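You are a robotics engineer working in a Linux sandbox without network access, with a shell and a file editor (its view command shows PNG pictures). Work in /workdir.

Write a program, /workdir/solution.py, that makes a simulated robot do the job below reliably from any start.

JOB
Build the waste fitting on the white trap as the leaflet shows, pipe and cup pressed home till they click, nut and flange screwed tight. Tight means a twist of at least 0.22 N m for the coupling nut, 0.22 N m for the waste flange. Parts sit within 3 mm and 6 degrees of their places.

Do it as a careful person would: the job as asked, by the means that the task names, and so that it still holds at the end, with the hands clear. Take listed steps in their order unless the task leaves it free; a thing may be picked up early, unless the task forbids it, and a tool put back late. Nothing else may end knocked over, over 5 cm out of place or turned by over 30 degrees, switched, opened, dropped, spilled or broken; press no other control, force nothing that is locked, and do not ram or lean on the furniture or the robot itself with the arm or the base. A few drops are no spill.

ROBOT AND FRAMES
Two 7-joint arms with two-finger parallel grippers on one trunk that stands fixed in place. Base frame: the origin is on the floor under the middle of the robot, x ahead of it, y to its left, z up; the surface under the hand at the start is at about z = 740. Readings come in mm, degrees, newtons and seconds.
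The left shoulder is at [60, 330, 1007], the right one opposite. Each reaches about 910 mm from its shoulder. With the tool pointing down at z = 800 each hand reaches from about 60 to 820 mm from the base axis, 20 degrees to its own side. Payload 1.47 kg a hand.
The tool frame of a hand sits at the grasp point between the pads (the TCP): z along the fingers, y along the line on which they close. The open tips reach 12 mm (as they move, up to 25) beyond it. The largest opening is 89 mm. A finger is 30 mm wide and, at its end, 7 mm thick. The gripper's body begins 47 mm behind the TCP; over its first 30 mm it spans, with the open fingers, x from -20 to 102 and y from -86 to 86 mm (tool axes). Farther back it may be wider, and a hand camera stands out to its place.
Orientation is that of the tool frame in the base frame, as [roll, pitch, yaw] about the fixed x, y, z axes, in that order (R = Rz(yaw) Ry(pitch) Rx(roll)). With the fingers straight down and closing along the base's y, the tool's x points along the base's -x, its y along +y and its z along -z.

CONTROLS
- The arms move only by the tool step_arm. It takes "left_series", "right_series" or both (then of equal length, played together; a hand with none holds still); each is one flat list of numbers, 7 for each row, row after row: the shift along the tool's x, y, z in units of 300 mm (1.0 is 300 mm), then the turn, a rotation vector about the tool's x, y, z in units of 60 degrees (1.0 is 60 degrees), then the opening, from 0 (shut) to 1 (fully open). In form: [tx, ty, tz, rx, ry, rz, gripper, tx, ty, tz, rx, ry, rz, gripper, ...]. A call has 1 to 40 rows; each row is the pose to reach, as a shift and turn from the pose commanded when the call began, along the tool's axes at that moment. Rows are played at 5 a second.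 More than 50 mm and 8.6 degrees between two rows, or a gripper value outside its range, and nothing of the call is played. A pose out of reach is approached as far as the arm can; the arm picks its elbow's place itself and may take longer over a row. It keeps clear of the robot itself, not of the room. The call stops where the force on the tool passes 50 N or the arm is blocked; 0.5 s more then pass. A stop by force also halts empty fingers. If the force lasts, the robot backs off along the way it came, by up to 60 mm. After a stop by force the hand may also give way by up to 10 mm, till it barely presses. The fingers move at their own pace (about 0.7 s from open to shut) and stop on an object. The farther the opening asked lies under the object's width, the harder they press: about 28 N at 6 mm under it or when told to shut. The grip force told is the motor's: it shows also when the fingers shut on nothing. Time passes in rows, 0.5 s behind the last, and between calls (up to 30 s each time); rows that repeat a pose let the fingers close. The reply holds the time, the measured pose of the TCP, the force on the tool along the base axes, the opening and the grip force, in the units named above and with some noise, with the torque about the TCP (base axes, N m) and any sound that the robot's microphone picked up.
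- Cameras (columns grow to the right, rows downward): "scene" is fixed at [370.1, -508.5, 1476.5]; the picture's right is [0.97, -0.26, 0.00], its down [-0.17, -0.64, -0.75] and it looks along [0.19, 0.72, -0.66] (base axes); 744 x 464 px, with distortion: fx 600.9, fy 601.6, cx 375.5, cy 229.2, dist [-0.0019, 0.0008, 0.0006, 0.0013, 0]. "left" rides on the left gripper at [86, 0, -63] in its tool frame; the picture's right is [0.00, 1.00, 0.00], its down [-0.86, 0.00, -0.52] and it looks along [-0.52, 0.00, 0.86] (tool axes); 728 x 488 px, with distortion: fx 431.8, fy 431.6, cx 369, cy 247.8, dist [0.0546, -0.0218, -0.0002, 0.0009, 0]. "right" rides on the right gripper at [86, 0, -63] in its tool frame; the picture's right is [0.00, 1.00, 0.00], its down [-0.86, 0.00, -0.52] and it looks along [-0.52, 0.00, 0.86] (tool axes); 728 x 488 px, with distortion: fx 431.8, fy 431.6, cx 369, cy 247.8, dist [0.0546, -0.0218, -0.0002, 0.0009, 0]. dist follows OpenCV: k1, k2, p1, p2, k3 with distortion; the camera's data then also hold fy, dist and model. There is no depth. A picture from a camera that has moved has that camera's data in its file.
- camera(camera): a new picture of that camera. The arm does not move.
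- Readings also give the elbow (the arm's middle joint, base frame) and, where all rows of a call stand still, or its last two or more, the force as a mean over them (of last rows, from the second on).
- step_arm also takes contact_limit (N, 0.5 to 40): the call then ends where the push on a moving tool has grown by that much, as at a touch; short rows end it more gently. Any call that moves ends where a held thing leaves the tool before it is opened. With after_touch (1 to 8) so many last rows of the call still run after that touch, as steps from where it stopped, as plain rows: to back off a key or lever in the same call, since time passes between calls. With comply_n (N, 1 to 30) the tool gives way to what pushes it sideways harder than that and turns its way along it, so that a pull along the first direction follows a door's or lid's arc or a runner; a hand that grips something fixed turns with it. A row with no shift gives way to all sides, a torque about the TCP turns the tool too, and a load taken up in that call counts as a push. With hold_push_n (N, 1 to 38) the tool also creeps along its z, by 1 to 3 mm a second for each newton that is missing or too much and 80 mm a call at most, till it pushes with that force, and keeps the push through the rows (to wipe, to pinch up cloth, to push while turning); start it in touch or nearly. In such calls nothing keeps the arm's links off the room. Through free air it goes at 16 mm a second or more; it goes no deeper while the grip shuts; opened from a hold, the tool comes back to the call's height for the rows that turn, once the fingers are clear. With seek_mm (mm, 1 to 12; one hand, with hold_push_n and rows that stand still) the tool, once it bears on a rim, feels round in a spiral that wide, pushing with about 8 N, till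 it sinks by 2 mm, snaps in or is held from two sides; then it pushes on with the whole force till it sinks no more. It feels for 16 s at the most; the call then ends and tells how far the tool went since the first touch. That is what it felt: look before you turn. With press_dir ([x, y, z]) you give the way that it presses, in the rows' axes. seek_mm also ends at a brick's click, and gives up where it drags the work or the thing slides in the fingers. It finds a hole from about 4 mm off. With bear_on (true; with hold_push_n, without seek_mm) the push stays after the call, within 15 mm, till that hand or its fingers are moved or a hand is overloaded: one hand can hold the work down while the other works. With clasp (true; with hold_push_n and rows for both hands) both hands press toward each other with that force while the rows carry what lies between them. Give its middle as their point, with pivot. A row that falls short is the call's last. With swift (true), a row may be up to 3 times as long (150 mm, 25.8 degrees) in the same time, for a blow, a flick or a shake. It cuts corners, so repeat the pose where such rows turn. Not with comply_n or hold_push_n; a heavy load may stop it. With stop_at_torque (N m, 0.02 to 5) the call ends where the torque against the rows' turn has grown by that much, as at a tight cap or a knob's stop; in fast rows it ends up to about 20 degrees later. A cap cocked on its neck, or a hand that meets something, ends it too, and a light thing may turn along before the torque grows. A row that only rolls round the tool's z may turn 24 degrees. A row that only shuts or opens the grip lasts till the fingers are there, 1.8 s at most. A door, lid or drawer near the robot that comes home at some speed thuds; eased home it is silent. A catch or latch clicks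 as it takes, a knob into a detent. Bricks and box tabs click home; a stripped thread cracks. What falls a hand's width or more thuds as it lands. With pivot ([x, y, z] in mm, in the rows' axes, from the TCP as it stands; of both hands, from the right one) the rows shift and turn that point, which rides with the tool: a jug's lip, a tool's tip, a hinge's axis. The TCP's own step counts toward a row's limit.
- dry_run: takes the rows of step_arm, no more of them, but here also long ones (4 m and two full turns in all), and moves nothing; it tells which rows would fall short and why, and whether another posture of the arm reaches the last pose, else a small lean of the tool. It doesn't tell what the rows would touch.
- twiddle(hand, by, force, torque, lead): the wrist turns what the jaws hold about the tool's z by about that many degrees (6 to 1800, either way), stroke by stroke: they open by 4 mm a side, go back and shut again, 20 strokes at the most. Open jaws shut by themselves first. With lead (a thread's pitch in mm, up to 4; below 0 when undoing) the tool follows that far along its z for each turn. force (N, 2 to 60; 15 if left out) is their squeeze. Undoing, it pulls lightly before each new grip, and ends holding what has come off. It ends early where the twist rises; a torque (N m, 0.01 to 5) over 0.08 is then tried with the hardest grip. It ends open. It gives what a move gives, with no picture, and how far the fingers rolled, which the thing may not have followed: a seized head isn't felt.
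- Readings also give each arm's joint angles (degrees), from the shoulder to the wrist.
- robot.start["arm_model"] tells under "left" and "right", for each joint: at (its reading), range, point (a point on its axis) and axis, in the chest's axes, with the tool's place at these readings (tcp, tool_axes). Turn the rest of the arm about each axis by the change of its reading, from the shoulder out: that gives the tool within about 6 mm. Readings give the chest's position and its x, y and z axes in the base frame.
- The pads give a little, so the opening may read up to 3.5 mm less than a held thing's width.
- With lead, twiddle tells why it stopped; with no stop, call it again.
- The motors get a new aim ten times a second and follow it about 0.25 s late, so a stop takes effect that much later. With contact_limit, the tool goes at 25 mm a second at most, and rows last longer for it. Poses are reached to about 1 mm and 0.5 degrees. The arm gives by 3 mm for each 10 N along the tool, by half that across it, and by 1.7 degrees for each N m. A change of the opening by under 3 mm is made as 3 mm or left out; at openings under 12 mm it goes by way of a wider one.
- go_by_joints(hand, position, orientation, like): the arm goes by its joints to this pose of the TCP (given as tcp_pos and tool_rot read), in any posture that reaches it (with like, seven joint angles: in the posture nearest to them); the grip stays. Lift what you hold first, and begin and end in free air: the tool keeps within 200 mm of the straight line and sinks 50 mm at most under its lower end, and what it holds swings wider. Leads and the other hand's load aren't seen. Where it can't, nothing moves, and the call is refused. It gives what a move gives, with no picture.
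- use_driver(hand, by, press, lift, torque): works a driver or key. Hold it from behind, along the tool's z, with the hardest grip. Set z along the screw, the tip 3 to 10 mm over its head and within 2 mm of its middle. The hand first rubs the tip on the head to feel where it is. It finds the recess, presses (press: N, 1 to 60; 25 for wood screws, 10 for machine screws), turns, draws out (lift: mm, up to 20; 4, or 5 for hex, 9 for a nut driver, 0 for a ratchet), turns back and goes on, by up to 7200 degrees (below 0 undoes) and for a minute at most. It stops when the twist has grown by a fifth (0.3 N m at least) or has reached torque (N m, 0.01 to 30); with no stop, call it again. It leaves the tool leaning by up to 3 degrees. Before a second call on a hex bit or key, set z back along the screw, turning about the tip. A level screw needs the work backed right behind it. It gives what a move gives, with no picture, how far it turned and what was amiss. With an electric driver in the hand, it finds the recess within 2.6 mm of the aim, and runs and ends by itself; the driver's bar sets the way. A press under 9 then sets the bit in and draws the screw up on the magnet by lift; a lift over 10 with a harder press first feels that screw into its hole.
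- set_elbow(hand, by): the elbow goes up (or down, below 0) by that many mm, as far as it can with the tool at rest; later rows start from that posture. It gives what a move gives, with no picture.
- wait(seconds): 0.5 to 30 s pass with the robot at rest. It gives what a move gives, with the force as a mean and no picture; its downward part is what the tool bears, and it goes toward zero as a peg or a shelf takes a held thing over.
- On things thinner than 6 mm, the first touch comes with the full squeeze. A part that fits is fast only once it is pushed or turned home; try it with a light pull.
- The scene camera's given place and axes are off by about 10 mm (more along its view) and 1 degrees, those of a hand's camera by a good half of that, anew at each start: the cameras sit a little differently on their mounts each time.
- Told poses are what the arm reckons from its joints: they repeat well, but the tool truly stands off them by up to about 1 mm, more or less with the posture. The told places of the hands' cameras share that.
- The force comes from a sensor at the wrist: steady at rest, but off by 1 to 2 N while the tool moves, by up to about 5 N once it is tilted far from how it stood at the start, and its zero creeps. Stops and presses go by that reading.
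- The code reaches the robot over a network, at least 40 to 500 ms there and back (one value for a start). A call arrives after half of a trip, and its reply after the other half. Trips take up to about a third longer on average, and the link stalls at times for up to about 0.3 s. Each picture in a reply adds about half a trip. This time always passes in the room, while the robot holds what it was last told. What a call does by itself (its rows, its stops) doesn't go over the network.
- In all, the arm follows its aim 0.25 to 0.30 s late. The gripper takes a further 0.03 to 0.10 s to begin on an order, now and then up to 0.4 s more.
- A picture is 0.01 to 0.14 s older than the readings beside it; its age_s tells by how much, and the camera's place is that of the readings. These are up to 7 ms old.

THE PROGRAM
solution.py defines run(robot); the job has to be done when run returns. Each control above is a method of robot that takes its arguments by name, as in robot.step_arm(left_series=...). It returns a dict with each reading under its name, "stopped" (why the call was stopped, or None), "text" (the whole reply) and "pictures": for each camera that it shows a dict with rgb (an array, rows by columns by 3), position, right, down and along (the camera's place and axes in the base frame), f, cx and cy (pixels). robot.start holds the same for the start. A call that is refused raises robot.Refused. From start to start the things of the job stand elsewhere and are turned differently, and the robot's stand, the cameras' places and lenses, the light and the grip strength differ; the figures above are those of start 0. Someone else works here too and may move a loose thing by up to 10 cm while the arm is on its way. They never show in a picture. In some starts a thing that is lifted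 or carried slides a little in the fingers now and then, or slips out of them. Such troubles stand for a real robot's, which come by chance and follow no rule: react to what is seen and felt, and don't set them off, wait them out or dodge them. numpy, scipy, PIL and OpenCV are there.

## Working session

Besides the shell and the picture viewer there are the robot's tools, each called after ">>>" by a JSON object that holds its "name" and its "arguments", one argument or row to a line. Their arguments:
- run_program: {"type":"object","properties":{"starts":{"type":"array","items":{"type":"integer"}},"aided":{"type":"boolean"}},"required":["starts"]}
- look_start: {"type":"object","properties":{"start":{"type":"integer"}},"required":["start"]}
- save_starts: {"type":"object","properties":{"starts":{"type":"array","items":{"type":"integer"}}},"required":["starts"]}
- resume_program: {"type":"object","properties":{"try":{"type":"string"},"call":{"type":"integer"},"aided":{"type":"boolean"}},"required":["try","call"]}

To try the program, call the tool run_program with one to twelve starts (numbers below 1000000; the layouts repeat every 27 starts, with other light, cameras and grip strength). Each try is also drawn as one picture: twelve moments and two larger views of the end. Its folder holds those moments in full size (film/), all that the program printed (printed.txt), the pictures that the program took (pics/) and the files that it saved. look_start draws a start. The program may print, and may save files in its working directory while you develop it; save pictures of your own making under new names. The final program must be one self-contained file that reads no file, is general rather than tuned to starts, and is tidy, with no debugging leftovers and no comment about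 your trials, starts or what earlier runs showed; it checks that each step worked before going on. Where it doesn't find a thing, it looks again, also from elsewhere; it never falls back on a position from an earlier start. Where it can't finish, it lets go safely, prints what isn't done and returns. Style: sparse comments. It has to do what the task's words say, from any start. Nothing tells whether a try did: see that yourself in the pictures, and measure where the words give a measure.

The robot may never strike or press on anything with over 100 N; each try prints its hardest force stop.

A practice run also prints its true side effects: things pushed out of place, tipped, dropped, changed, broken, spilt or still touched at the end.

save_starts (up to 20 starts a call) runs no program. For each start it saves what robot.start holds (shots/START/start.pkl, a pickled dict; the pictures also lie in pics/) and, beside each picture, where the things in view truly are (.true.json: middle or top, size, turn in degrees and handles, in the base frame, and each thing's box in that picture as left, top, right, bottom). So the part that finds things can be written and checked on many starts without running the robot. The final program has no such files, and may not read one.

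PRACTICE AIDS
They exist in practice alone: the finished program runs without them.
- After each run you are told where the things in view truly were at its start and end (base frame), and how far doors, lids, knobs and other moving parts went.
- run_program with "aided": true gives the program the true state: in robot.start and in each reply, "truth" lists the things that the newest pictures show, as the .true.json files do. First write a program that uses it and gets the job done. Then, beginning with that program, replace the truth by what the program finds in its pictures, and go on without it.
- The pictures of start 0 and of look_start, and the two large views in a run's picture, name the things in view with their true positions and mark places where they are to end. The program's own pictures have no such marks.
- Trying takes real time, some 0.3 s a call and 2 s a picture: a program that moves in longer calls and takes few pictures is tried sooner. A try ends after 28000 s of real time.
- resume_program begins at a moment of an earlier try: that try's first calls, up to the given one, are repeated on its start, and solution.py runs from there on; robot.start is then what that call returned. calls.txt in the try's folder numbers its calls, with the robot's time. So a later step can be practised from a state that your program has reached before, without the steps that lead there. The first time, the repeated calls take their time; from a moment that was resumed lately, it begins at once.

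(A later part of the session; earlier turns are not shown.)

```bash
cd /workdir && wc -l src/*.py && cat src/a_geom.py src/b_view.py
```

```text
  219 src/a_geom.py
  169 src/b_view.py
  236 src/c_bench.py
  210 src/d_hand.py
  176 src/e_plan.py
  477 src/f_job.py
 1487 total
"""Builds the waste fitting on the trap: pipe, seal, nut, cup, gasket, flange, plug."""
from collections import namedtuple
from itertools import product

import cv2
import numpy as np
from scipy.optimize import linear_sum_assignment
from scipy.spatial.transform import Rotation

UP = np.array([0.0, 0.0, 1.0])
FINGERS_DOWN = np.diag([1.0, -1.0, -1.0])
FULL_OPENING = 88.8


class Trouble(Exception):
    """A step did not work."""


class Lost(Trouble):
    """A part is nowhere to be seen."""


# ---------------------------------------------------------------- geometry

def unit(v):
    return v / (np.linalg.norm(v, axis=-1, keepdims=True) + 1e-12)


def turn(vector):
    return Rotation.from_rotvec(vector, degrees=True).as_matrix()


def turn_of(matrix):
    return Rotation.from_matrix(matrix).as_rotvec(degrees=True)


def angle_between(a, b):
    return float(np.degrees(np.arccos(np.clip(a @ b, -1, 1))))


def swing(a, b):
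    """The shortest rotation that takes direction a to direction b."""
    axis = np.cross(a, b)
    if np.linalg.norm(axis) < 1e-9:
        axis = np.cross(a, [1.0, 0.3, 0.2])
    return turn(unit(axis) * angle_between(a, b))


def wrap(degrees):
    return (degrees + 180.0) % 360.0 - 180.0


def heading(degrees):
    return np.array([np.cos(np.radians(degrees)), np.sin(np.radians(degrees)), 0.0])


def bearing(v):
    return float(np.degrees(np.arctan2(v[1], v[0])))


def attitude(yaw, lean=0.0, roll=0.0):
    """Tool axes: the camera lies toward yaw, and lean swings the fingers that way."""
    return Rotation.from_euler("ZYX", [yaw, -lean, roll], degrees=True).as_matrix() @ FINGERS_DOWN


def attitude_of(axes):
    return Rotation.from_matrix(axes @ FINGERS_DOWN).as_euler("ZYX", degrees=True) * [1, -1, 1]


def tip_reach(opening):
    """How far the finger tips stand beyond the TCP at this opening."""
    return np.sqrt(55.0 ** 2 - (opening / 2 - 8.9) ** 2) - 30.0


def circle(radius, height, count, centre=(0.0, 0.0)):
    a = np.arange(count) * 2 * np.pi / count
    points = np.c_[centre[0] + radius * np.cos(a), centre[1] + radius * np.sin(a), np.full(count, height)]
    return points, np.c_[-np.sin(a), np.cos(a), np.zeros(count)]


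class Shape:
    """A turned part. outline: (radius, height) polygon; rims: (radius, height, +1 if lighter outside
    or -1 if darker, else 0); walls: (radius, from, to) whose sides show as straight edges."""

    def __init__(self, outline, rims, walls=()):
        self.outline = np.array(outline, float)
        self.radius, self.height = self.outline.max(0)
        self.walls = walls
        self.top = circle(self.outline[self.outline[:, 1] > self.height - 1.5, 0].mean(), self.height, 40)[0]
        rings = [circle(r, h, int(2.4 * r)) for r, h, _ in rims]
        self.points = np.vstack([p for p, _ in rings])
        self.tangents = np.vstack([t for _, t in rings])
        self.signs = np.concatenate([np.full(len(p), rim[2]) for (p, _), rim in zip(rings, rims)])
        grid = np.zeros((int(4 * self.height) + 18, int(4 * self.radius) + 10), np.uint8)
        cv2.fillPoly(grid, [np.round((self.outline + [0, 2]) * 4).astype(np.int32)], 1)
        self.filled = cv2.erode(grid, np.ones((3, 3), np.uint8), borderType=cv2.BORDER_REPLICATE) > 0
        air = np.ones((int(self.height) + 141, int(self.radius) + 71), np.uint8)
        cv2.fillPoly(air, [np.round(self.outline + [0, 70]).astype(np.int32)], 0)
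        self.distances = cv2.distanceTransform(air, cv2.DIST_L2, 5)

    def gap(self, points):
        """How near the points (own frame) come to the solid, up to 70 mm."""
        rows = np.clip(points[:, 2] + 70.5, 0, self.distances.shape[0] - 1).astype(int)
        columns = np.minimum(np.hypot(points[:, 0], points[:, 1]) + 0.5, self.distances.shape[1] - 1).astype(int)
        return float(self.distances[rows, columns].min())

    def edges(self, eye):
        points, tangents, signs = [self.points], [self.tangents], [self.signs]
        for radius, low, high in self.walls:
            spread = np.arccos(min(1.0, radius / (np.hypot(eye[0], eye[1]) + 1e-9)))
            heights = np.arange(low + 1.0, high - 0.9, 2.0)
            for a in np.arctan2(eye[1], eye[0]) + np.array([spread, -spread]) if spread > 0.4 else ():
                points.append(np.array([radius * np.cos(a), radius * np.sin(a), 0]) + heights[:, None] * UP)
                tangents.append(np.tile(UP, (len(heights), 1)))
                signs.append(np.zeros(len(heights)))
        return np.vstack(points), np.vstack(tangents), np.concatenate(signs)

    def hides(self, points, eye):
        """Which of the points (own frame) the solid hides from the eye."""
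        rays = unit(eye - points)
        ball = np.hypot(self.radius, self.height / 2)
        nearest = ((UP * self.height / 2 - points) * rays).sum(1)
        steps = np.maximum(nearest - ball, 0.9)[:, None] + np.arange(0, 2 * ball, 0.9)
        x, y, z = (points[:, k, None] + rays[:, k, None] * steps for k in range(3))
        rows = np.clip(4 * z + 8.5, 0, self.filled.shape[0] - 1).astype(int)
        columns = np.minimum(4 * np.sqrt(x * x + y * y) + 0.5, self.filled.shape[1] - 1).astype(int)
        return self.filled[rows, columns].any(1)


class TrapShape(Shape):
    """The trap on its plate; its outlet points along its own x."""
    MOUTH = 92.5

    def __init__(self):
        super().__init__([(0, 5), (36, 5), (36, 54), (31, 54), (30, 65), (19.6, 72), (19.6, self.MOUTH),
                          (17.4, self.MOUTH), (16, 60), (0, 60)], [(17.4, self.MOUTH, 1), (19.6, self.MOUTH, -1)])
        parts = [(self.points, self.tangents, self.signs)]
        along = np.linspace(-0.92, 0.92, 24)[:, None]
        for a in (1, -1):
            parts.append(([55 * a, 0, 5] + along * [0, 70, 0], np.tile([0, 1, 0], (24, 1)), np.zeros(24)))
            parts.append(([0, 70 * a, 5] + along * [55, 0, 0], np.tile([1, 0, 0], (24, 1)), np.zeros(24)))
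            parts += [(*circle(4.9, 7.3, 12, (44 * a, 59 * b)), np.full(12, -1)) for b in (1, -1)]
        self.points, self.tangents, self.signs = (np.concatenate(column) for column in zip(*parts))


def ring(inner, outer, height):
    corners = [(inner, 0), (outer, 0), (outer, height), (inner, height)]
    return Shape(corners, [(r, h, 0) for r, h in corners])


TRAP = TrapShape()
SHAPES = {
    "pipe": Shape([(13.8, 0), (16, 0), (16, 72), (13.8, 72)],
                  [(16, 0, 0), (16, 72, 0), (16.1, 63.1, 0), (16.1, 65.4, 0), (13.8, 0, 0), (13.8, 72, 0)],
                  [(16, 0, 72)]),
    "seal": ring(17.0, 19.8, 8.1),
    "nut": Shape([(20.3, 0), (25, 0), (25, 22.1), (16.6, 22.1), (16.6, 18), (20.3, 18)],
                 [(25, 22.1, 0), (16.6, 22.1, 0), (25, 0, 0), (20.3, 0, 0), (16.6, 18, 0)], [(25, 0, 22)]),
    "cup": Shape([(15.6, 0), (20.4, 0), (20.4, 15.5), (23, 15.5), (23, 36.5), (28, 36.5), (28, 40.1), (23, 40.1),
                  (23, 45.1), (20.2, 45.1), (20.2, 20), (12, 20), (12, 17), (15.6, 17)],
                 [(20.2, 45.1, 0), (23, 45.1, 0), (28, 40.1, 0), (28, 36.5, 0), (20.4, 0, 0), (15.6, 0, 0)],
                 [(20.4, 0, 15), (23, 16, 36)]),
    "gasket": ring(24.2, 28.0, 9.0),
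    "flange": Shape([(16, 0), (19.5, 0), (19.5, 20), (29.6, 20), (29.6, 28.1), (17.4, 28.1), (16, 26)],
                    [(29.6, 28.1, 0), (17.4, 28.1, 0), (29.6, 20, 0), (16, 0, 0), (19.5, 0, 0)], [(19.5, 0, 20)]),
    "plug": Shape([(0, 0), (15, 0), (15, 20), (20, 20), (20, 27.8), (12, 30), (0, 31)],
                  [(19.9, 27.8, 0), (20, 20, 0), (15, 0, 0)], [(15, 0, 20)]),
}


class Thing:
    """A shape at a pose: the middle of its foot, and its axes."""

    def __init__(self, shape, foot, axes=np.eye(3)):
        self.shape, self.foot, self.axes = shape, np.array(foot, float), axes

    @property
    def axis(self):
        return self.axes[:, 2]

    @property
    def middle(self):
        return self.at(self.shape.height / 2)

    @property
    def lowest(self):
        return self.foot[2] + (self.shape.outline @ [-np.hypot(*self.axis[:2]), self.axis[2]]).min()

    @property
    def upended(self):
        return self.axis[2] < -0.8

    @property
    def lying(self):
        return abs(self.axis[2]) <= 0.8

    def at(self, height):
        return self.foot + height * self.axis

    def own(self, points):
        return (points - self.foot) @ self.axes

    def world(self, points):
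        return points @ self.axes.T + self.foot

    def moved(self, shift, rotation=np.eye(3)):
        """Turned about its middle and shifted."""
        return Thing(self.shape, self.middle + shift + rotation @ (self.foot - self.middle), rotation @ self.axes)

    def put_on(self, spot):
        """Resting on the spot's level, with its middle over the spot."""
        return self.moved(spot - [*self.middle[:2], self.lowest])

    def into(self, place, axes):
        return Thing(self.shape, (self.foot - place) @ axes, axes.T @ self.axes)

    def out_of(self, place, axes):
        return Thing(self.shape, place + axes @ self.foot, axes @ self.axes)


# ---------------------------------------------------------------- pictures

class View:
    """One picture with its camera; mount is the camera's offset from its told place (mm, degrees)."""

    def __init__(self, picture, mount=np.zeros(6), hand=None):
        self.image = cv2.GaussianBlur(np.asarray(picture["rgb"], np.float32), (0, 0), 0.7)
        self.size = np.array(self.image.shape[1::-1])
        self.focal = np.array([picture["f"], picture.get("fy", picture["f"])], float)
        self.centre = np.array([picture["cx"], picture["cy"]], float)
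        self.dist = np.array(picture.get("dist", np.zeros(5)), float)
        u, _, v = np.linalg.svd(np.array([picture["right"], picture["down"], picture["along"]], float).T)
        self.told = np.array(picture["position"], float), u @ v
        self.hand, self.palette = hand, None
        self.remount(mount)
        dx, dy = (cv2.Sobel(self.image, cv2.CV_32F, *order) / 8 for order in ((1, 0), (0, 1)))
        self.tensor = np.dstack([(dx * dx).sum(2), 2 * (dx * dy).sum(2), (dy * dy).sum(2)])
        self.noise = float(np.sqrt(np.median(self.tensor[..., 0]))) + 0.3

    def remount(self, mount):
        place, axes = self.told
        self.eye, self.axes = place + axes @ mount[:3], axes @ turn(mount[3:])
        return self

    def pixels(self, points):
        q = (points - self.eye) @ self.axes
        depth = np.maximum(q[..., 2], 1.0)
        x, y = np.clip(q[..., 0] / depth, -1.4, 1.4), np.clip(q[..., 1] / depth, -1.4, 1.4)
        k1, k2, p1, p2, k3 = self.dist
        r = x * x + y * y
        gain = 1 + r * (k1 + r * (k2 + r * k3))
        bent = np.stack([x * gain + 2 * p1 * x * y + p2 * (r + 2 * x * x),
                         y * gain + 2 * p2 * x * y + p1 * (r + 2 * y * y)], -1)
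        return bent * self.focal + self.centre

    def on_level(self, pixels, z):
        """Where the rays through these pixels meet the level z."""
        flat = (np.asarray(pixels, float).reshape(-1, 1, 2) - self.centre) / self.focal
        rays = np.c_[cv2.undistortPoints(flat, np.eye(3), self.dist)[:, 0], np.ones(len(flat))] @ self.axes.T
        return self.eye + rays * ((z - self.eye[2]) / np.minimum(rays[:, 2], -0.05))[:, None]

    def shows(self, points, others=()):
        """Which points are inside the picture and behind neither the fingers nor the other things."""
        pixels = self.pixels(points)
        shown = ((pixels > 4) & (pixels < self.size - 5)).all(1)
        for other in others:
            shown &= ~other.shape.hides(other.own(points), other.own(self.eye))
        if self.hand is not None:
            place, axes, opening = self.hand
            start, end = (points - place) @ axes, (self.eye - place) @ axes
            for side in (1, -1):
                box = np.array([[-16.5, side * (opening / 2 + 0.3), -60],
                                [16.5, side * (opening / 2 + 15), tip_reach(opening) + 1.5]])
                cuts = (box[:, None] - start) / (end - start + 1e-9)
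                shown &= np.maximum(cuts.min(0).max(1), 0) > cuts.max(0).min(1)
        return shown

    def colours(self, pixels):
        pixels = np.asarray(pixels, np.float32)
        rows = pixels.reshape(len(pixels), -1, 2)
        found = cv2.remap(self.image, rows, None, cv2.INTER_LINEAR, borderMode=cv2.BORDER_REPLICATE)
        return found.reshape(pixels.shape[:-1] + (3,))

    def outline(self, thing, others=()):
        """The thing's edge points that show, in its own frame, with their tangents and signs."""
        eye = thing.own(self.eye)
        points, tangents, signs = thing.shape.edges(eye)
        shown = ~thing.shape.hides(points, eye) & self.shows(thing.world(points), others)
        return points[shown], tangents[shown], signs[shown]

    def normals(self, thing, points, tangents):
        pixels = self.pixels(thing.world(points))
        along = unit(self.pixels(thing.world(points + 0.1 * tangents)) - pixels)
        return pixels, along[:, ::-1] * [-1, 1]

    def nearest_edges(self, pixels, normals, signs, reach):
        """For each pixel: how far along its normal the likeliest edge lies, and how clear that is (0 to 1)."""
        steps = np.arange(-reach - 1, reach + 1.01, 0.5)
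        line = pixels[:, None] + normals[:, None] * steps[:, None]
        aside = (normals[:, ::-1] * [1.3, -1.3])[:, None]
        profile = (self.colours(line) + self.colours(line + aside) + self.colours(line - aside)) / 3
        change = profile[:, 2:] - profile[:, :-2]
        slope = np.linalg.norm(change, axis=2) * (change.sum(2) * signs[:, None] >= 0)
        before, here, after = slope[:, :-2], slope[:, 1:-1], slope[:, 2:]
        merit = np.sqrt(here) * ((here >= before) & (here > after)) * np.exp(-(steps[2:-2] / reach) ** 2)
        best = np.arange(len(pixels)), merit.argmax(1)
        bend = np.minimum(before[best] - 2 * here[best] + after[best], -1e-6)
        offset = steps[2:-2][best[1]] + np.clip(0.25 * (before[best] - after[best]) / bend, -0.5, 0.5)
        return offset, np.clip(here[best] / self.noise / 3 - 0.5, 0, 1) * (merit[best] > 0)

    def slide(self, thing, shifts, others=()):
        """Tries the thing at these shifts; gives it where its outline fits best, and the fit (0 to 1)."""
        points, tangents, _ = self.outline(thing, others)
        if len(points) < 25:
            return thing, 0.0
        every = max(1, len(points) // 110)
        points, tangents = points[::every], tangents[::every]
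        nx, ny = self.normals(thing, points, tangents)[1].T
        at = np.clip(self.pixels(thing.world(points) + shifts[:, None]) + 0.5, 0, self.size - 1).astype(int)
        tensor = self.tensor[at[..., 1], at[..., 0]]
        across = tensor[..., 0] * nx * nx + tensor[..., 1] * nx * ny + tensor[..., 2] * ny * ny
        total = tensor[..., 0] + tensor[..., 2]
        fits = ((2 * across - total) / (total + (4 * self.noise) ** 2)).mean(1)
        return thing.moved(shifts[fits.argmax()]), float(fits.max())

    def fit(self, thing, slack, basis=np.eye(3), others=(), reaches=(4, 3, 2, 2)):
        """Draws the thing onto the picture's edges. slack: how far it may shift (mm) and turn (degrees)
        along and about the basis. Gives it with the share of its outline that was found."""
        slack, total = np.asarray(slack, float), np.zeros(6)
        support = 0.0
        for reach in reaches:
            points, tangents, signs = self.outline(thing, others)
            if len(points) < 25:
                return thing, 0.0
            pixels, normals = self.normals(thing, points, tangents)
            offset, clear = self.nearest_edges(pixels, normals, signs, reach)
            world = thing.world(points)
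            pull = np.stack([((self.pixels(world + 0.1 * e) - pixels) * normals).sum(1) * 10 for e in np.eye(3)], 1)
            rates = np.c_[pull @ basis, np.radians(np.cross(world - thing.middle, pull)) @ basis] * slack
            step = np.zeros(6)
            for _ in range(5):
                weight = 0.3 * clear / (1 + ((offset - rates @ step) / (0.3 * reach)) ** 2)
                step = np.linalg.solve(rates.T * weight @ rates + np.eye(6), rates.T @ (weight * offset) - total)
            total += step
            thing = thing.moved(basis @ (step * slack)[:3], turn(basis @ (step * slack)[3:]))
            support = float(np.mean(clear * np.exp(-((offset - rates @ step) / 1.2) ** 2)))
        return thing, support


def lattice(step, *spans, basis=np.eye(3)):
    """Shifts on a grid, up to the spans either way along the basis."""
    lines = [np.arange(-(span // step), span // step + 1) * step for span in spans]
    return np.stack(np.meshgrid(*lines), -1).reshape(-1, len(spans)) @ basis[:, :len(spans)].T


def calibrate(views, trap):
    """Finds a hand camera's mount and the trap's pose from several views of the trap."""
    matches = []
    for view in views:
        seen = view.slide(trap, lattice(1.5, 18, 18))[0]
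        seen, support = view.fit(seen, [10, 10, 10, 1, 1, 3], reaches=(6, 5, 4, 3, 2, 2))
        if support > 0.35:
            points, tangents, signs = view.outline(seen)
            pixels, normals = view.normals(seen, points, tangents)
            offset, clear = view.nearest_edges(pixels, normals, signs, 2)
            good = clear > 0.4
            matches.append((view, points[good], (pixels + normals * offset[:, None])[good], normals[good]))
    if len(matches) < 3:
        raise Trouble("the trap does not show clearly")

    def placed(x):
        return trap.moved(x[6:9], turn(UP * x[9]))

    def misfit(x):
        return np.concatenate([((view.remount(x[:6]).pixels(placed(x).world(points)) - pixels) * normals).sum(1)
                               for view, points, pixels, normals in matches])

    x = np.zeros(10)
    prior = np.diag(np.array([6, 6, 6, 0.5, 0.5, 0.5, 50, 50, 1, 20]) ** -2.0)
    for spread in (50, 10, 3, 1, 0.7, 0.7):
        errors = misfit(x)
        rates = np.stack([(misfit(x + 0.01 * e) - errors) * 100 for e in np.eye(10)], 1)
        weighted = rates.T * (0.1 / (1 + (errors / spread) ** 2))
        x -= np.linalg.solve(weighted @ rates + prior, weighted @ errors + prior @ x)
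    if np.median(np.abs(misfit(x))) > 0.9:
        raise Trouble("the views of the trap disagree")
    return x[:6], placed(x)
```

```bash
cd /workdir && cat src/c_bench.py
```

```text
# ---------------------------------------------------------------- the bench

OUTLET = Shape([(0, 20), (17, 20), (17, 44), (24, 44), (24, 64), (17, 64), (17, 112), (0, 112)], [(17, 112, 0)])
SIDE_TILT = {"pipe": 90, "seal": 90, "nut": 90, "cup": 78, "gasket": 90, "flange": 63, "plug": 76}
LEAFLET_SLOPE, LEAFLET_WIDTH = 1.55, 410


def resting(name, spot, tilt=0.0, toward=0.0):
    return Thing(SHAPES[name], spot, turn(heading(toward + 90) * tilt)).put_on(spot)


class Palette:
    """Sorts a view's pixels into table, blue plate, red and things."""

    def __init__(self, view):
        smooth = np.log(cv2.GaussianBlur(view.image, (0, 0), 0.9) + 4)
        tint = smooth[..., [0, 2]] - smooth[..., 1:2]
        green = tint[::4, ::4][tint[::4, ::4].sum(2) < -0.2]
        table = np.median(green, 0) if len(green) > 100 else np.array([-0.22, -0.15])
        away = np.linalg.norm(tint - table, axis=2) / np.linalg.norm(table)
        light = np.exp(smooth[..., 1])
        bare = (away < 0.3).astype(np.float32)
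        total, weight = (cv2.blur(layer, (121, 121)) for layer in (bare * light, bare))
        self.light = light / ((total + 1e-3 * np.median(light)) / (weight + 1e-3))
        self.red = tint[..., 0] - table[0] > 0.65
        self.blue = (tint[..., 1] - tint[..., 0]) - (table[1] - table[0]) > 0.11
        self.blue &= tint[..., 1] - table[1] > 0.2
        self.things = ((away > 0.58) | (self.light < 0.42)) & ~self.blue

    @staticmethod
    def read(layer, view, points):
        at = np.clip(view.pixels(points) + 0.5, 0, view.size - 1).astype(int)
        return layer[at[..., 1], at[..., 0]]


def palette(view):
    if view.palette is None:
        view.palette = Palette(view)
    return view.palette


def patches(view, layer, z, others=(), cell=2.5):
    """The connected patches of a pixel layer, each as its points on the level z, largest first."""
    corners = view.on_level([[0, 0], [view.size[0], 0], [0, view.size[1]], view.size], z)[:, :2]
    low, high = np.maximum(corners.min(0), [285, -750]), np.minimum(corners.max(0), [1000, 750])
    if (high - low).min() < 4 * cell:
        return []
    x, y = np.meshgrid(np.arange(low[0], high[0], cell), np.arange(low[1], high[1], cell))
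    points = np.dstack([x, y, np.full_like(x, z)])
    marked = Palette.read(layer, view, points)
    marked[marked] = view.shows(points[marked])
    for other in others:
        behind = np.zeros_like(marked)
        behind[marked] = other.shape.hides(other.own(points[marked]), other.own(view.eye))
        marked &= cv2.dilate(behind.astype(np.uint8), np.ones((5, 5), np.uint8)) == 0
    count, labels = cv2.connectedComponents(cv2.dilate(marked.astype(np.uint8), np.ones((2, 2), np.uint8)))
    sizes = np.bincount(labels[marked], minlength=count) * cell ** 2
    return [points[marked & (labels == k)] for k in np.argsort(-sizes) if k and sizes[k] > 130]


def band_shows(view, pipe):
    """Whether the pipe's black band is at the end where this pose has it."""
    def shade(height):
        points = circle(16.2, height, 36)[0]
        points = pipe.world(points[(points * unit(pipe.own(view.eye) - points) * [1, 1, 0]).sum(1) > 4])
        points = points[view.shows(points)]
        return np.median(view.colours(view.pixels(points))[:, 1]) if len(points) > 2 else np.nan

    here, there = (min(shade(h + d) for d in (-1, 0, 1)) / shade(beside) for h, beside in ((64.2, 58), (7.8, 14)))
    return here < 0.75 if np.isnan(there) else there > 0.88 if np.isnan(here) else here < there - 0.1


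def colour_suits(view, name, thing, points):
    """Whether the picture has this part's colour at the points."""
    colours = palette(view)
    red = Palette.read(colours.red, view, points).mean()
    light = np.percentile(Palette.read(colours.light, view, points), [40, 85])
    if name == "seal":
        return red > 0.35
    if name == "gasket":
        return red < 0.2 and light[0] < 0.62
    if name == "pipe" and not band_shows(view, thing):
        return False
    return red < 0.2 and light[1] > (0.95 if name in ("pipe", "nut") else 0.55)


def likeness(view, name, thing, others=()):
    """How well the colours in and around the thing's silhouette suit this part (0 to 1)."""
    span = int(np.hypot(thing.shape.radius, thing.shape.height / 2)) + 12
    gaze = unit(thing.middle - view.eye)
    side = 2 * (span // 2) + 1
    points = thing.middle + 45 * gaze + lattice(2, span, span, basis=swing(UP, gaze)) * (
        1 + 45 / np.linalg.norm(thing.middle - view.eye))
    covered = thing.shape.hides(thing.own(points), thing.own(view.eye)).reshape(side, side).astype(np.uint8)
    near, far = (cv2.dilate(covered, np.ones((k, k), np.uint8)).ravel() > 0 for k in (3, 7))
    shown = view.shows(points - 45 * unit(points - view.eye), others)
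    inside, around = points[(covered.ravel() > 0) & shown], points[far & ~near & shown]
    least = 0.2 if np.linalg.norm(thing.middle - view.hand[0]) < 110 else 0.45
    if len(inside) < least * covered.sum() or len(around) < 10 or not colour_suits(view, name, thing, inside):
        return 0.0
    filled, spilled = (Palette.read(palette(view).things, view, where).mean() for where in (inside, around))
    mirrors_table = name in ("flange", "plug") and thing.axis[2] < 0.8
    return min(1.0, filled / (0.3 if mirrors_table else 0.7)) * (1 - 0.8 * spilled)


class Bench:
    """What is known of the table, the trap, the leaflet and the parts."""

    def __init__(self):
        self.table = 740.0
        self.trap = None
        self.leaflet = None
        self.loose = {}
        self.built = {}

    def fixed(self):
        outlet = Thing(OUTLET, self.trap.at(45), swing(UP, self.trap.axes[:, 0]))
        return [self.trap, outlet, *self.built.values()]

    def find_trap(self, views):
        best = 0.35
        for view in views:
            blue = patches(view, palette(view).blue, self.table + 5)
            for first in blue[:2]:
                plate = np.vstack([p for p in blue if np.linalg.norm(p.mean(0) - first.mean(0)) < 130])
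                (x, y), (wide, long), tilt = cv2.minAreaRect(plate[:, :2].astype(np.float32))
                if min(wide, long) < 85 or max(wide, long) > 175:
                    continue
                tries = [Thing(TRAP, [x, y, self.table], turn(UP * (tilt + d))) for d in (0, 90)]
                trap = max((view.slide(t, lattice(1.5, 24, 24)) for t in tries), key=lambda found: found[1])[0]
                trap, support = view.fit(trap, [10, 10, 5, 0.01, 0.01, 5], reaches=(5, 4, 3, 2))
                ends = trap.world(np.array([[[s * d, 0, 55] for d in (75, 85, 95)] for s in (1, -1)]))
                if support > best and view.shows(ends.reshape(-1, 3)).all():
                    ahead, behind = Palette.read(palette(view).things, view, ends).mean(1)
                    best = support
                    self.trap = trap.moved([0, 0, self.table - trap.foot[2]], turn(UP * 180 * (behind > ahead)))
        return self.trap is not None

    def find_leaflet(self, views):
        """Finds the line along which the leaflet's stand meets the table."""
        front = []
        for view in views:
            for patch in patches(view, palette(view).things, self.table, self.fixed()):
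                if len(patch) > 900 and patch[:, 0].mean() > self.trap.foot[0] + 130:
                    patch = patch[np.argsort(patch[:, 0])]
                    front.append(patch[np.unique(patch[:, 1], return_index=True)[1]])
        if not front:
            return False
        front = np.vstack(front)
        lines = [(np.abs((front - point) @ heading(a)) < 5, a) for a in range(-30, 31) for point in front[::15]]
        on_line, toward = max(lines, key=lambda line: line[0].sum())
        axes = turn(UP * toward)
        ahead, aside, _ = (front[on_line] @ axes).T
        ends = np.percentile(aside, [1, 99])
        self.leaflet = axes, np.median(ahead) - 2, ends + np.array([-1, 1]) * max(8, LEAFLET_WIDTH - np.ptp(ends))
        return True

    def from_leaflet(self, points):
        axes, front, (right, left) = self.leaflet
        ahead, aside, z = (points @ axes).T
        over = (z - self.table - LEAFLET_SLOPE * (ahead - front)) / np.hypot(1, LEAFLET_SLOPE)
        return np.maximum(over, np.maximum(right - aside, aside - left))

    def ground(self, point):
        on_plate = (np.abs(self.trap.own(point))[:2] < [55, 70]).all()
        return np.r_[point[:2], self.table + 5 * on_plate]

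    def room(self, points, but=None):
        """How near the points come to anything that stands on the table."""
        things = self.fixed() + [thing for name, thing in self.loose.items() if name != but]
        from_trap = np.abs(self.trap.own(points))
        return min(*(thing.shape.gap(thing.own(points)) for thing in things), self.from_leaflet(points).min(),
                   *((from_trap - box).max(1).min() for box in ([55, 70, 5], [12, 53, 32])))

    def sight(self, view, name, guess, span, others=()):
        """Fits a part that rests near the guess; gives it with a score."""
        scale = np.linalg.norm(guess.middle - view.eye) / view.focal[0]
        thing, rough = view.slide(guess, lattice(max(1.0, 2 * scale, span / 12), span, span), others)
        if rough < 0.18:
            return thing, 0.0
        thing = thing.put_on(self.ground(thing.middle))
        thing, support = view.fit(thing, [5, 5, 0.4, 0.4, 0.4, 10 if guess.lying else 0.01], others=others,
                                  reaches=(5, 4, 3, 2, 2) if guess.lying or scale < 0.5 else (3, 2, 2))
        return thing, support * likeness(view, name, thing, others) if support > 0.25 else 0.0

    def seeds(self, view):
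        found = []
        for patch in patches(view, palette(view).things, self.table + 15, self.fixed()):
            if self.leaflet:
                patch = patch[self.from_leaflet(patch - 15 * UP) > 6]
            while 20 < len(patch) < 1500:
                middle = (patch.min(0) + patch.max(0)) / 2
                if np.ptp(patch, axis=0).max() > 95:
                    middle = patch[np.linalg.norm(patch - patch[0], axis=1) < 55].mean(0)
                found.append(self.ground(middle))
                rest = patch[np.linalg.norm(patch - middle, axis=1) > 44]
                patch = rest if len(rest) < len(patch) else rest[:0]
        return found

    def sightings(self, view, names, upset):
        """Every (score, name, thing) that the view offers; the upset parts are tried in all poses."""
        found, others = [], self.fixed()
        for seed in self.seeds(view):
            for name in names:
                poses = [(0, 0)] * (name in upset or name != "pipe")
                if name in upset and name not in ("seal", "gasket"):
                    poses.append((180, 0))
                if name in upset or name == "pipe":
                    poses += [(SIDE_TILT[name], toward) for toward in range(0, 360, 15)]
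                rough = [view.slide(resting(name, seed, *pose), lattice(2, 12, 12) if pose[0] % 180
                                    else lattice(1.5, 18, 18), others) for pose in poses]
                rough.sort(key=lambda entry: -entry[1])
                for guess, fit in rough[:4]:
                    thing, score = self.sight(view, name, guess, 3, others) if fit > 0.15 else (guess, 0)
                    if score > 0.25:
                        found.append((score, name, thing))
        return found

    def update(self, views, upset=()):
        """Finds the loose parts anew in these views; those out of view stay where they were last seen."""
        names = [name for name in SHAPES if name not in self.built]
        found = [sighting for view in views for sighting in self.sightings(view, names, upset)]
        for name, thing in self.loose.items():
            if not any(view.shows(thing.world(thing.shape.points), self.fixed()).mean() > 0.9 for view in views):
                found.append((0.55, name, thing))
        spots = []
        for score, name, thing in sorted(found, key=lambda sighting: -sighting[0]):
            near = [best for middle, best in spots if np.linalg.norm((middle - thing.middle)[:2]) < 26]
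            if near:
                near[0].setdefault(name, (score, thing))
            else:
                spots.append((thing.middle, {name: (score, thing)}))
        scores = np.array([[best.get(name, [0])[0] for name in names] for _, best in spots]).reshape(-1, len(names))
        self.loose = {names[k]: spots[spot][1][names[k]][1]
                      for spot, k in zip(*linear_sum_assignment(-scores ** 2)) if scores[spot, k] > 0.4}
```

```bash
cd /workdir && cat src/d_hand.py src/e_plan.py
```

```text
# ---------------------------------------------------------------- arms

class Chain:
    """An arm's kinematics."""

    def __init__(self, start, side):
        model = start["arm_model"][side]
        chest, origin = np.array(start["chest axes"], float).T, np.array(start["chest position"], float)
        self.zero, self.limits = np.array(model["at"], float), np.array(model["range"], float)
        self.points = np.array(model["point"]) @ chest.T + origin
        self.spindles = unit(np.array(model["axis"]) @ chest.T)
        self.crosses = [np.cross(np.eye(3), spindle) for spindle in self.spindles]
        self.place, self.axes = chest @ model["tcp"] + origin, chest @ np.array(model["tool_axes"]).T
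        self.shoulder, self.sense = self.points[0], np.sign(self.spindles[0, 2])

    def forward(self, joints):
        rotation, shift, points, spindles = np.eye(3), np.zeros(3), [], []
        for cross, spindle, point, a in zip(self.crosses, self.spindles, self.points, np.radians(joints - self.zero)):
            points.append(rotation @ point + shift)
            spindles.append(rotation @ spindle)
            step = np.eye(3) + np.sin(a) * cross + (1 - np.cos(a)) * cross @ cross
            rotation, shift = rotation @ step, shift + rotation @ (point - step @ point)
        return rotation @ self.place + shift, rotation @ self.axes, np.array(points), np.array(spindles)

    def azimuth(self, place):
        return bearing(place - self.shoulder)

    def solve(self, place, axes):
        """Joint angles with the elbow up that reach the pose well inside all limits, or None."""
        azimuth = self.azimuth(place - 200 * axes[:, 2])
        twist = wrap(attitude_of(axes)[0] - azimuth)
        joints = np.array([self.sense * azimuth, 25, 0, 95, 0, 60, -self.sense * twist])
        ease = np.array([1, 1, 0.2, 1, 1, 1, 1])
        low, high = self.limits[:, 0] + [12, 10, 10, 33, 10, 10, 12], self.limits[:, 1] - 12
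        for _ in range(30):
            reached, rotation, points, spindles = self.forward(joints)
            error = np.r_[(place - reached) / 300, np.radians(turn_of(axes @ rotation.T))]
            if np.linalg.norm(error) < 2e-3:
                return joints
            rates = np.r_[np.cross(spindles, reached - points).T / 300, spindles.T]
            step = ease * (rates.T @ np.linalg.solve(rates * ease @ rates.T + 1e-3 * np.eye(6), error))
            joints = np.clip(joints + np.degrees(step) * min(1, 0.5 / np.abs(step).max()), low, high)
        return None

    def within_reach(self, place, axes):
        """The pose, drawn in or out from the shoulder as far as it takes to be reached."""
        inward = -heading(self.azimuth(place))
        for pull in sorted(range(-150, 300, 15), key=abs):
            if self.solve(place + pull * inward, axes) is not None:
                return place + pull * inward, axes
        raise Trouble("a pose is out of reach")


def box_points(*spans):
    lines = [np.linspace(low, high, 2 + int((high - low) // 16)) for low, high in spans]
    points = np.array(list(product(*lines)))
    return points[((points == points.min(0)) | (points == points.max(0))).any(1)]


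HOUSING = np.vstack([box_points((20, 104), (-25, 25), (-95, -47)), box_points((-40, 42), (-50, 50), (-290, -77)),
                     box_points((-72, -40), (-30, 30), (-175, -105)), box_points((-20, 20), (-45, 45), (-77, -47))])


def hand_points(opening):
    """Points on the outside of the hand, in the tool frame."""
    steps = ((0, 7), (10, 8), (21, 14), (33, 16), (44, 26), (56, 40), (75, 42), (95, 42))
    fingers = [(x, side * (opening / 2 + out), tip_reach(opening) - back)
               for back, thick in steps for out in (0, thick) for x in (-15, -7, 0, 7, 15) for side in (1, -1)]
    return np.vstack([fingers, HOUSING])


def lowest_tip(axes, opening=20.0):
    """The height of the lowest finger corner, reckoned from the TCP."""
    return (hand_points(opening)[:20] @ axes[2]).min()


class Hand:
    """One arm with its gripper and camera."""

    def __init__(self, robot, side):
        self.robot, self.side = robot, side
        self.chain = Chain(robot.start, side)
        self.home = np.array([400.0, 420.0 * np.sign(self.chain.shoulder[1]), 1020.0]), attitude(0)
        self.mount = np.zeros(6)
        self.trap = None
        self.asked = FULL_OPENING
        self.held = self.taken = None
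        self.sounds = ""
        self.note(robot.start)

    def note(self, reply):
        self.place = np.array(reply[self.side + "_tcp_pos"], float)
        self.axes = Rotation.from_euler("xyz", reply[self.side + "_tool_rot"], degrees=True).as_matrix()
        self.opening = float(reply[self.side + "_grip_width"])
        self.force = np.array(reply[self.side + "_contact_force"], float)
        self.joints = np.array(reply[self.side + "_joint angles"], float)
        self.sounds += str(reply.get("heard") or "")
        self.stopped = reply.get("stopped") or ""
        if self.held is not None and self.opening < 4:
            self.held = None
            raise Trouble("it slipped out of the fingers")
        return reply

    @property
    def load(self):
        return self.held.out_of(self.place, self.axes)

    @property
    def tips(self):
        return self.place + tip_reach(self.opening) * self.axes[:, 2]

    def level(self, point):
        """The point's height over the table."""
        return point[2] - self.trap.foot[2]

    def near(self, place, axes):
        return np.linalg.norm(self.place - place) < 3 and np.linalg.norm(turn_of(axes @ self.axes.T)) < 2

    def look(self):
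        picture = self.robot.camera(camera=self.side)["pictures"][self.side]
        return View(picture, self.mount, (self.place, self.axes, self.opening))

    def play(self, poses, openings=None, **options):
        """Plays poses (place, axes) as the rows of one call."""
        openings, series = openings or [self.asked] * len(poses), []
        for (place, axes), self.asked in zip(poses, openings):
            series += [*((place - self.place) @ self.axes / 300), *(turn_of(self.axes.T @ axes) / 60),
                       np.clip(self.asked / FULL_OPENING, 0, 1)]
        self.note(self.robot.step_arm(**{self.side + "_series": list(map(float, series))}, **options))

    def path(self, start, waypoints, step=35.0):
        """Poses along straight lines; the tool turns the way that the wrist's range allows."""
        def state(place, axes):
            angles, azimuth = attitude_of(axes), self.chain.azimuth(place - 200 * axes[:, 2])
            return np.r_[place, azimuth + wrap(angles[0] - azimuth), angles[1:]]

        poses, last = [], state(*start)
        for waypoint in waypoints:
            goal = state(*waypoint)
            change = goal - last
            count = int(max(1, np.ceil(np.linalg.norm(change[:3]) / step), np.ceil(np.abs(change[3:]).sum() / 8)))
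            between = (last + change * k / count for k in range(1, count + 1))
            poses += [(s[:3], attitude(*s[3:])) for s in between]
            last = goal
        return poses

    def glide(self, *waypoints, step=35.0, **options):
        """Moves through the waypoints; tells whether a touch ended the move."""
        poses = self.path((self.place, self.axes), waypoints, step)
        while poses:
            count = 40
            while count > 20 and max(np.linalg.norm(turn_of(self.axes.T @ a)) for _, a in poses[:count]) > 160:
                count -= 5
            self.play(poses[:count], **options)
            if "left the tool" in self.stopped:
                return self.glide(*waypoints, step=step, **options)
            if self.stopped and "contact_limit" not in options:
                raise Trouble("the hand met something on its way")
            if self.stopped or np.linalg.norm(self.place - poses[:count][-1][0]) > 12:
                return bool(self.stopped)
            poses = poses[count:]
        return False

    def shift(self, by, step=35.0, **options):
        return self.glide((self.place + by, self.axes), step=step, **options)

    def settle(self, place, axes, point=np.zeros(3), tolerance=0.45, height_tolerance=0.9):
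        """Corrects till the point (tool frame) stands where it would in that pose."""
        for _ in range(6):
            error = self.place + self.axes @ point - place - axes @ point
            askew = np.linalg.norm(turn_of(axes @ self.axes.T)) > 0.8
            if np.hypot(*error[:2]) < tolerance and abs(error[2]) < height_tolerance and not askew:
                return
            self.glide((place, axes) if askew else (self.place - 0.8 * error, self.axes))

    def jaws(self, opening):
        self.asked = opening
        self.play([(self.place, self.axes)] * 3)

    def gauge(self, opening):
        """Sets the jaws closely; they stop most exactly after a short way."""
        self.jaws(opening + 5)
        self.jaws(opening)
        for _ in range(3):
            if abs(self.opening - opening) > 0.45:
                corrected = self.asked + 0.7 * (opening - self.opening)
                self.jaws(opening + 5)
                self.jaws(corrected)

    def push(self, force, rows=8, **options):
        """Pushes straight down with that force, and gives way sideways unless it seeks."""
        self.play([(self.place, self.axes)] * rows, hold_push_n=force, press_dir=(-UP @ self.axes).tolist(),
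                  **(options or {"comply_n": 1}))

    def ease_off(self, rise):
        """Takes the push off, and then rises."""
        self.push(1.5, 5)
        self.settle(self.place + rise * UP, self.axes, tolerance=0.8)

    def twisted(self):
        joints = self.chain.solve(self.place, self.axes)
        return joints is None or np.abs(joints - self.joints)[[0, 2]].max() > 28

    def repose(self, place, axes):
        """Goes by the joints into the posture with the elbow up."""
        place, axes = self.chain.within_reach(place, axes)
        angles = Rotation.from_matrix(axes).as_euler("xyz", degrees=True)
        self.note(self.robot.go_by_joints(hand=self.side, position=place.tolist(), orientation=angles.tolist(),
                                          like=self.chain.solve(place, axes).tolist()))


# ---------------------------------------------------------------- planning

class Grip(namedtuple("Grip", "width at deep wall", defaults=[0])):
    """width: the jaws' reading on the part; at: where along its axis it is taken; deep: how far the tips pass
    that point; wall: for a ring taken by its wall, how far the TCP stands off its axis."""

    @property
    def ready(self):
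        return self.width + (12 if self.wall else 15)

    def place(self, thing, axes):
        return thing.at(self.at) + (self.deep - tip_reach(self.width)) * axes[:, 2]


# grip, stem: how the part is taken, and how when it stands on its head.
# meets, enters, rests, home: its foot's height over the table where it meets the stack, where it is past every
# rim, where it is let go, and when it is seated. press: the opening at which the finger tips bear on its top.
Part = namedtuple("Part", "grip stem meets enters rests home press")
PARTS = {
    "pipe": Part(Grip(31.4, 52, 12), Grip(31.4, 18, 12), 92.5, 0, 67, 66, 21),
    "seal": Part(Grip(11.9, 4, 0, 13.9), None, 138, 0, 136.5, 92.3, 33.8),
    "nut": Part(Grip(49.7, 13, 9), Grip(49.7, 9, 9), 138, 118, 89.5, 82.5, None),
    "cup": Part(Grip(54.3, 38, 15), Grip(45.6, 24, 9), 138, 135, 124.4, 123, 39),
    "gasket": Part(Grip(9.2, 4, 0.6, 23.3), None, 168, 0, 166.5, 163, 45),
    "flange": Part(Grip(58.3, 24, 13), Grip(38.6, 8, 8), 172, 165, 158.8, 152, None),
    "plug": Part(Grip(39.7, 24, 9), Grip(29.7, 8, 8), 180, 177, 171, 160, None),
}
HOVER = 60.0
NUDGE = 50.0
Pose = namedtuple("Pose", "effort hand place axes")


def grip_on(name, thing):
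    return PARTS[name].stem if thing.upended else PARTS[name].grip


class Planner:
    """Chooses hands and poses that are within reach and clear of everything on the bench."""

    def __init__(self, bench, hands):
        self.bench, self.hands = bench, hands

    def rate(self, hand, place, axes, opening, but=None, rises=(0, 30, HOVER)):
        """The pose with a measure of how awkward it is, or None if it cannot be taken from above."""
        if np.linalg.norm(place - 240 * axes[:, 2] - hand.chain.shoulder) > 780:
            return None
        points = hand_points(opening) @ axes.T + place
        room = min((HOUSING @ axes[2]).min() + place[2] - self.bench.table,
                   self.bench.room(np.vstack([points + rise * UP for rise in rises]), but))
        joints = hand.chain.solve(place, axes) if room > 2.5 else None
        if joints is None or hand.chain.solve(place + HOVER * UP, axes) is None:
            return None
        yaw, lean, roll = attitude_of(axes)
        twist = abs(wrap(yaw - hand.chain.azimuth(place)))
        effort = 2 * np.hypot(lean, roll) + 0.05 * twist + 0.3 * max(0, 60 - joints[3]) + 0.15 * max(0, 22 - room) ** 2
        return Pose(effort, hand, place, axes)

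    @staticmethod
    def easiest(poses):
        return sorted(filter(None, poses), key=lambda pose: pose.effort)

    def grasps(self, name, thing, leans, rolls=(0,)):
        grip, poses = grip_on(name, thing), []
        yaws = (bearing(thing.axis), bearing(-thing.axis)) if thing.lying else range(0, 360, 15)
        for yaw, lean, roll, aside, hand in product(yaws, leans, rolls, {grip.wall, -grip.wall}, self.hands):
            axes = attitude(yaw, lean, roll)
            place = grip.place(thing, axes) + aside * axes[:, 1]
            for clear in (2,) if grip.wall else (2, 8.5):
                place[2] = max(place[2], thing.lowest + clear - lowest_tip(axes, grip.ready))
                if pose := self.rate(hand, place, axes, grip.ready, name):
                    poses.append(pose)
                    break
        return self.easiest(poses)

    def settings(self, hand, name, held):
        """The poses in which the hand holds the part upright on the stack."""
        if held.axis[2] > -0.6:
            return []
        turns = [turn(UP * yaw) @ swing(held.axis, UP) for yaw in range(0, 360, 15)]
        foot = hand.trap.at(PARTS[name].rests + 12)
        return self.easiest(self.rate(hand, foot - axes @ held.foot, axes, PARTS[name].grip.ready, name)
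                            for axes in turns)

    def grasp_for_stack(self, name, thing):
        """A grasp from which the same hand can set the part on the stack, or None."""
        ring = PARTS[name].grip.wall
        if thing.upended or ring and thing.lying:
            return None
        grasps, plans = self.grasps(name, thing, (45, 32) if thing.lying else (0, 9) if ring else (0, 10, 20)), []
        for hand in self.hands:
            tried = set()
            for grasp in (grasp for grasp in grasps if grasp.hand is hand):
                held = thing.into(grasp.place, grasp.axes)
                kind = tuple(np.round(held.foot / 3))
                if kind not in tried:
                    tried.add(kind)
                    plans += [grasp._replace(effort=grasp.effort + setting.effort)
                              for setting in self.settings(hand, name, held)[:1]]
        return next(iter(self.easiest(plans)), None)

    def any_grasp(self, name, thing):
        if PARTS[name].grip.wall:
            grasps = [] if thing.lying else self.grasps(name, thing, (0, 9, 18))
        else:
            grasps = self.grasps(name, thing, (0, 10, 20, 30, -15))
        return next(iter(grasps), None)

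    def nudging(self, name, thing):
        """A pose beside the part, and a way along which shut fingers push it into the open."""
        points, plans = thing.world(thing.shape.points), []
        for way in (heading(bearing(thing.axis) + a) for a in range(0, 360, 20)):
            rolls = abs(np.cross(thing.axis, way)[2])
            rooms = [self.bench.room(points + 6 * UP + share * NUDGE * way, name) for share in (0, 0.3, 0.6, 1)]
            if min(rooms) < min(rooms[0], 3) - 1 or thing.middle[0] + NUDGE * way[0] < 330:
                continue
            for twist, lean, clear, hand in product(range(0, 360, 45), (0, 25), (3, 8), self.hands):
                axes = attitude(bearing(way) + twist, lean)
                tips = hand_points(0)[:40] @ axes.T
                spot = thing.middle - (np.max((thing.middle - points) @ way) + np.ptp(tips @ way) / 2 + 8) * way
                place = np.r_[(spot - tips.mean(0))[:2], thing.lowest + clear - lowest_tip(axes, 0)]
                start = self.rate(hand, place, axes, 0)
                if start and self.rate(hand, place + NUDGE * way, axes, 0, name):
                    plans.append((start.effort + 2 * clear + 200 * rolls - 4 * rooms[-1], start, way))
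        if not plans:
            raise Trouble("no hand can get at it")
        return min(plans, key=lambda plan: plan[0])[1:]

    def laying(self, hand, name, held, axes, handy=True):
        """A pose that lays the held part down at a free spot; if handy, where it can be taken for the stack."""
        spots = [np.array([x, y, self.bench.table]) for x in range(420, 661, 40) for y in range(-320, 361, 40)]
        for spot in sorted(spots, key=lambda spot: np.linalg.norm(spot - hand.place)):
            if self.bench.room(spot[None] + 10 * UP, name) < 66:
                continue
            turns = [turn(UP * yaw) @ axes for yaw in range(0, 360, 20)]
            laid = [held.out_of(spot, axes).put_on(spot) for axes in turns]
            poses = self.easiest(self.rate(hand, thing.foot - axes @ held.foot, axes, hand.opening + 15, name)
                                 for thing, axes in zip(laid, turns))
            for pose in poses[:8 if laid[0].lying else 1]:
                thing = held.out_of(pose.place, pose.axes)
                if not handy or all(self.grasp_for_stack(name, thing.moved(6 * heading(a))) for a in (0, 120, 240)):
                    return pose
        if handy:
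            return self.laying(hand, name, held, axes, False)
        raise Trouble("there is no room to lay it down")

    def over_stack(self, height, opening, preferred, ahead=0):
        """An upright pose with the finger tips at that height of the stack, of the preferred hand if it can."""
        for hand in sorted(self.hands, key=lambda hand: hand is not preferred):
            pose = self.rate(hand, hand.trap.at(height + tip_reach(opening)),
                             attitude(hand.chain.azimuth(hand.trap.foot) + ahead), opening, rises=(HOVER,))
            if pose:
                return pose
        raise Trouble("the stack is out of reach")

    def route(self, hand, place, axes, but):
        """Waypoints that take the hand and its load to the pose, over all that is in the way."""
        points = hand_points(max(hand.asked, hand.opening))
        if hand.held is not None:
            points = np.vstack([points, hand.held.world(hand.held.shape.points)])

        def room(pose):
            world = points @ pose[1].T + pose[0]
            return min(self.bench.room(world, but), world[:, 2].min() - self.bench.table)

        start, goal = (hand.place, hand.axes), (place, axes)
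        needed = min(18, room(start) - 1, room(goal) - 1)
        for level in np.arange(max(hand.place[2], place[2]), 1180, 20):
            first, last = (hand.chain.within_reach(np.r_[end[:2], level], turned) for end, turned in (start, goal))
            across = [hand.chain.within_reach(*pose) for pose in hand.path(first, [last])[2:-1:3]] + [last]
            waypoints = [first, *across, goal]
            if (min(map(room, hand.path(first, across, 12))) >= 18
                    and min(map(room, hand.path(start, waypoints, 12))) >= needed):
                return waypoints
        raise Trouble("there is no free way for the hand")
```

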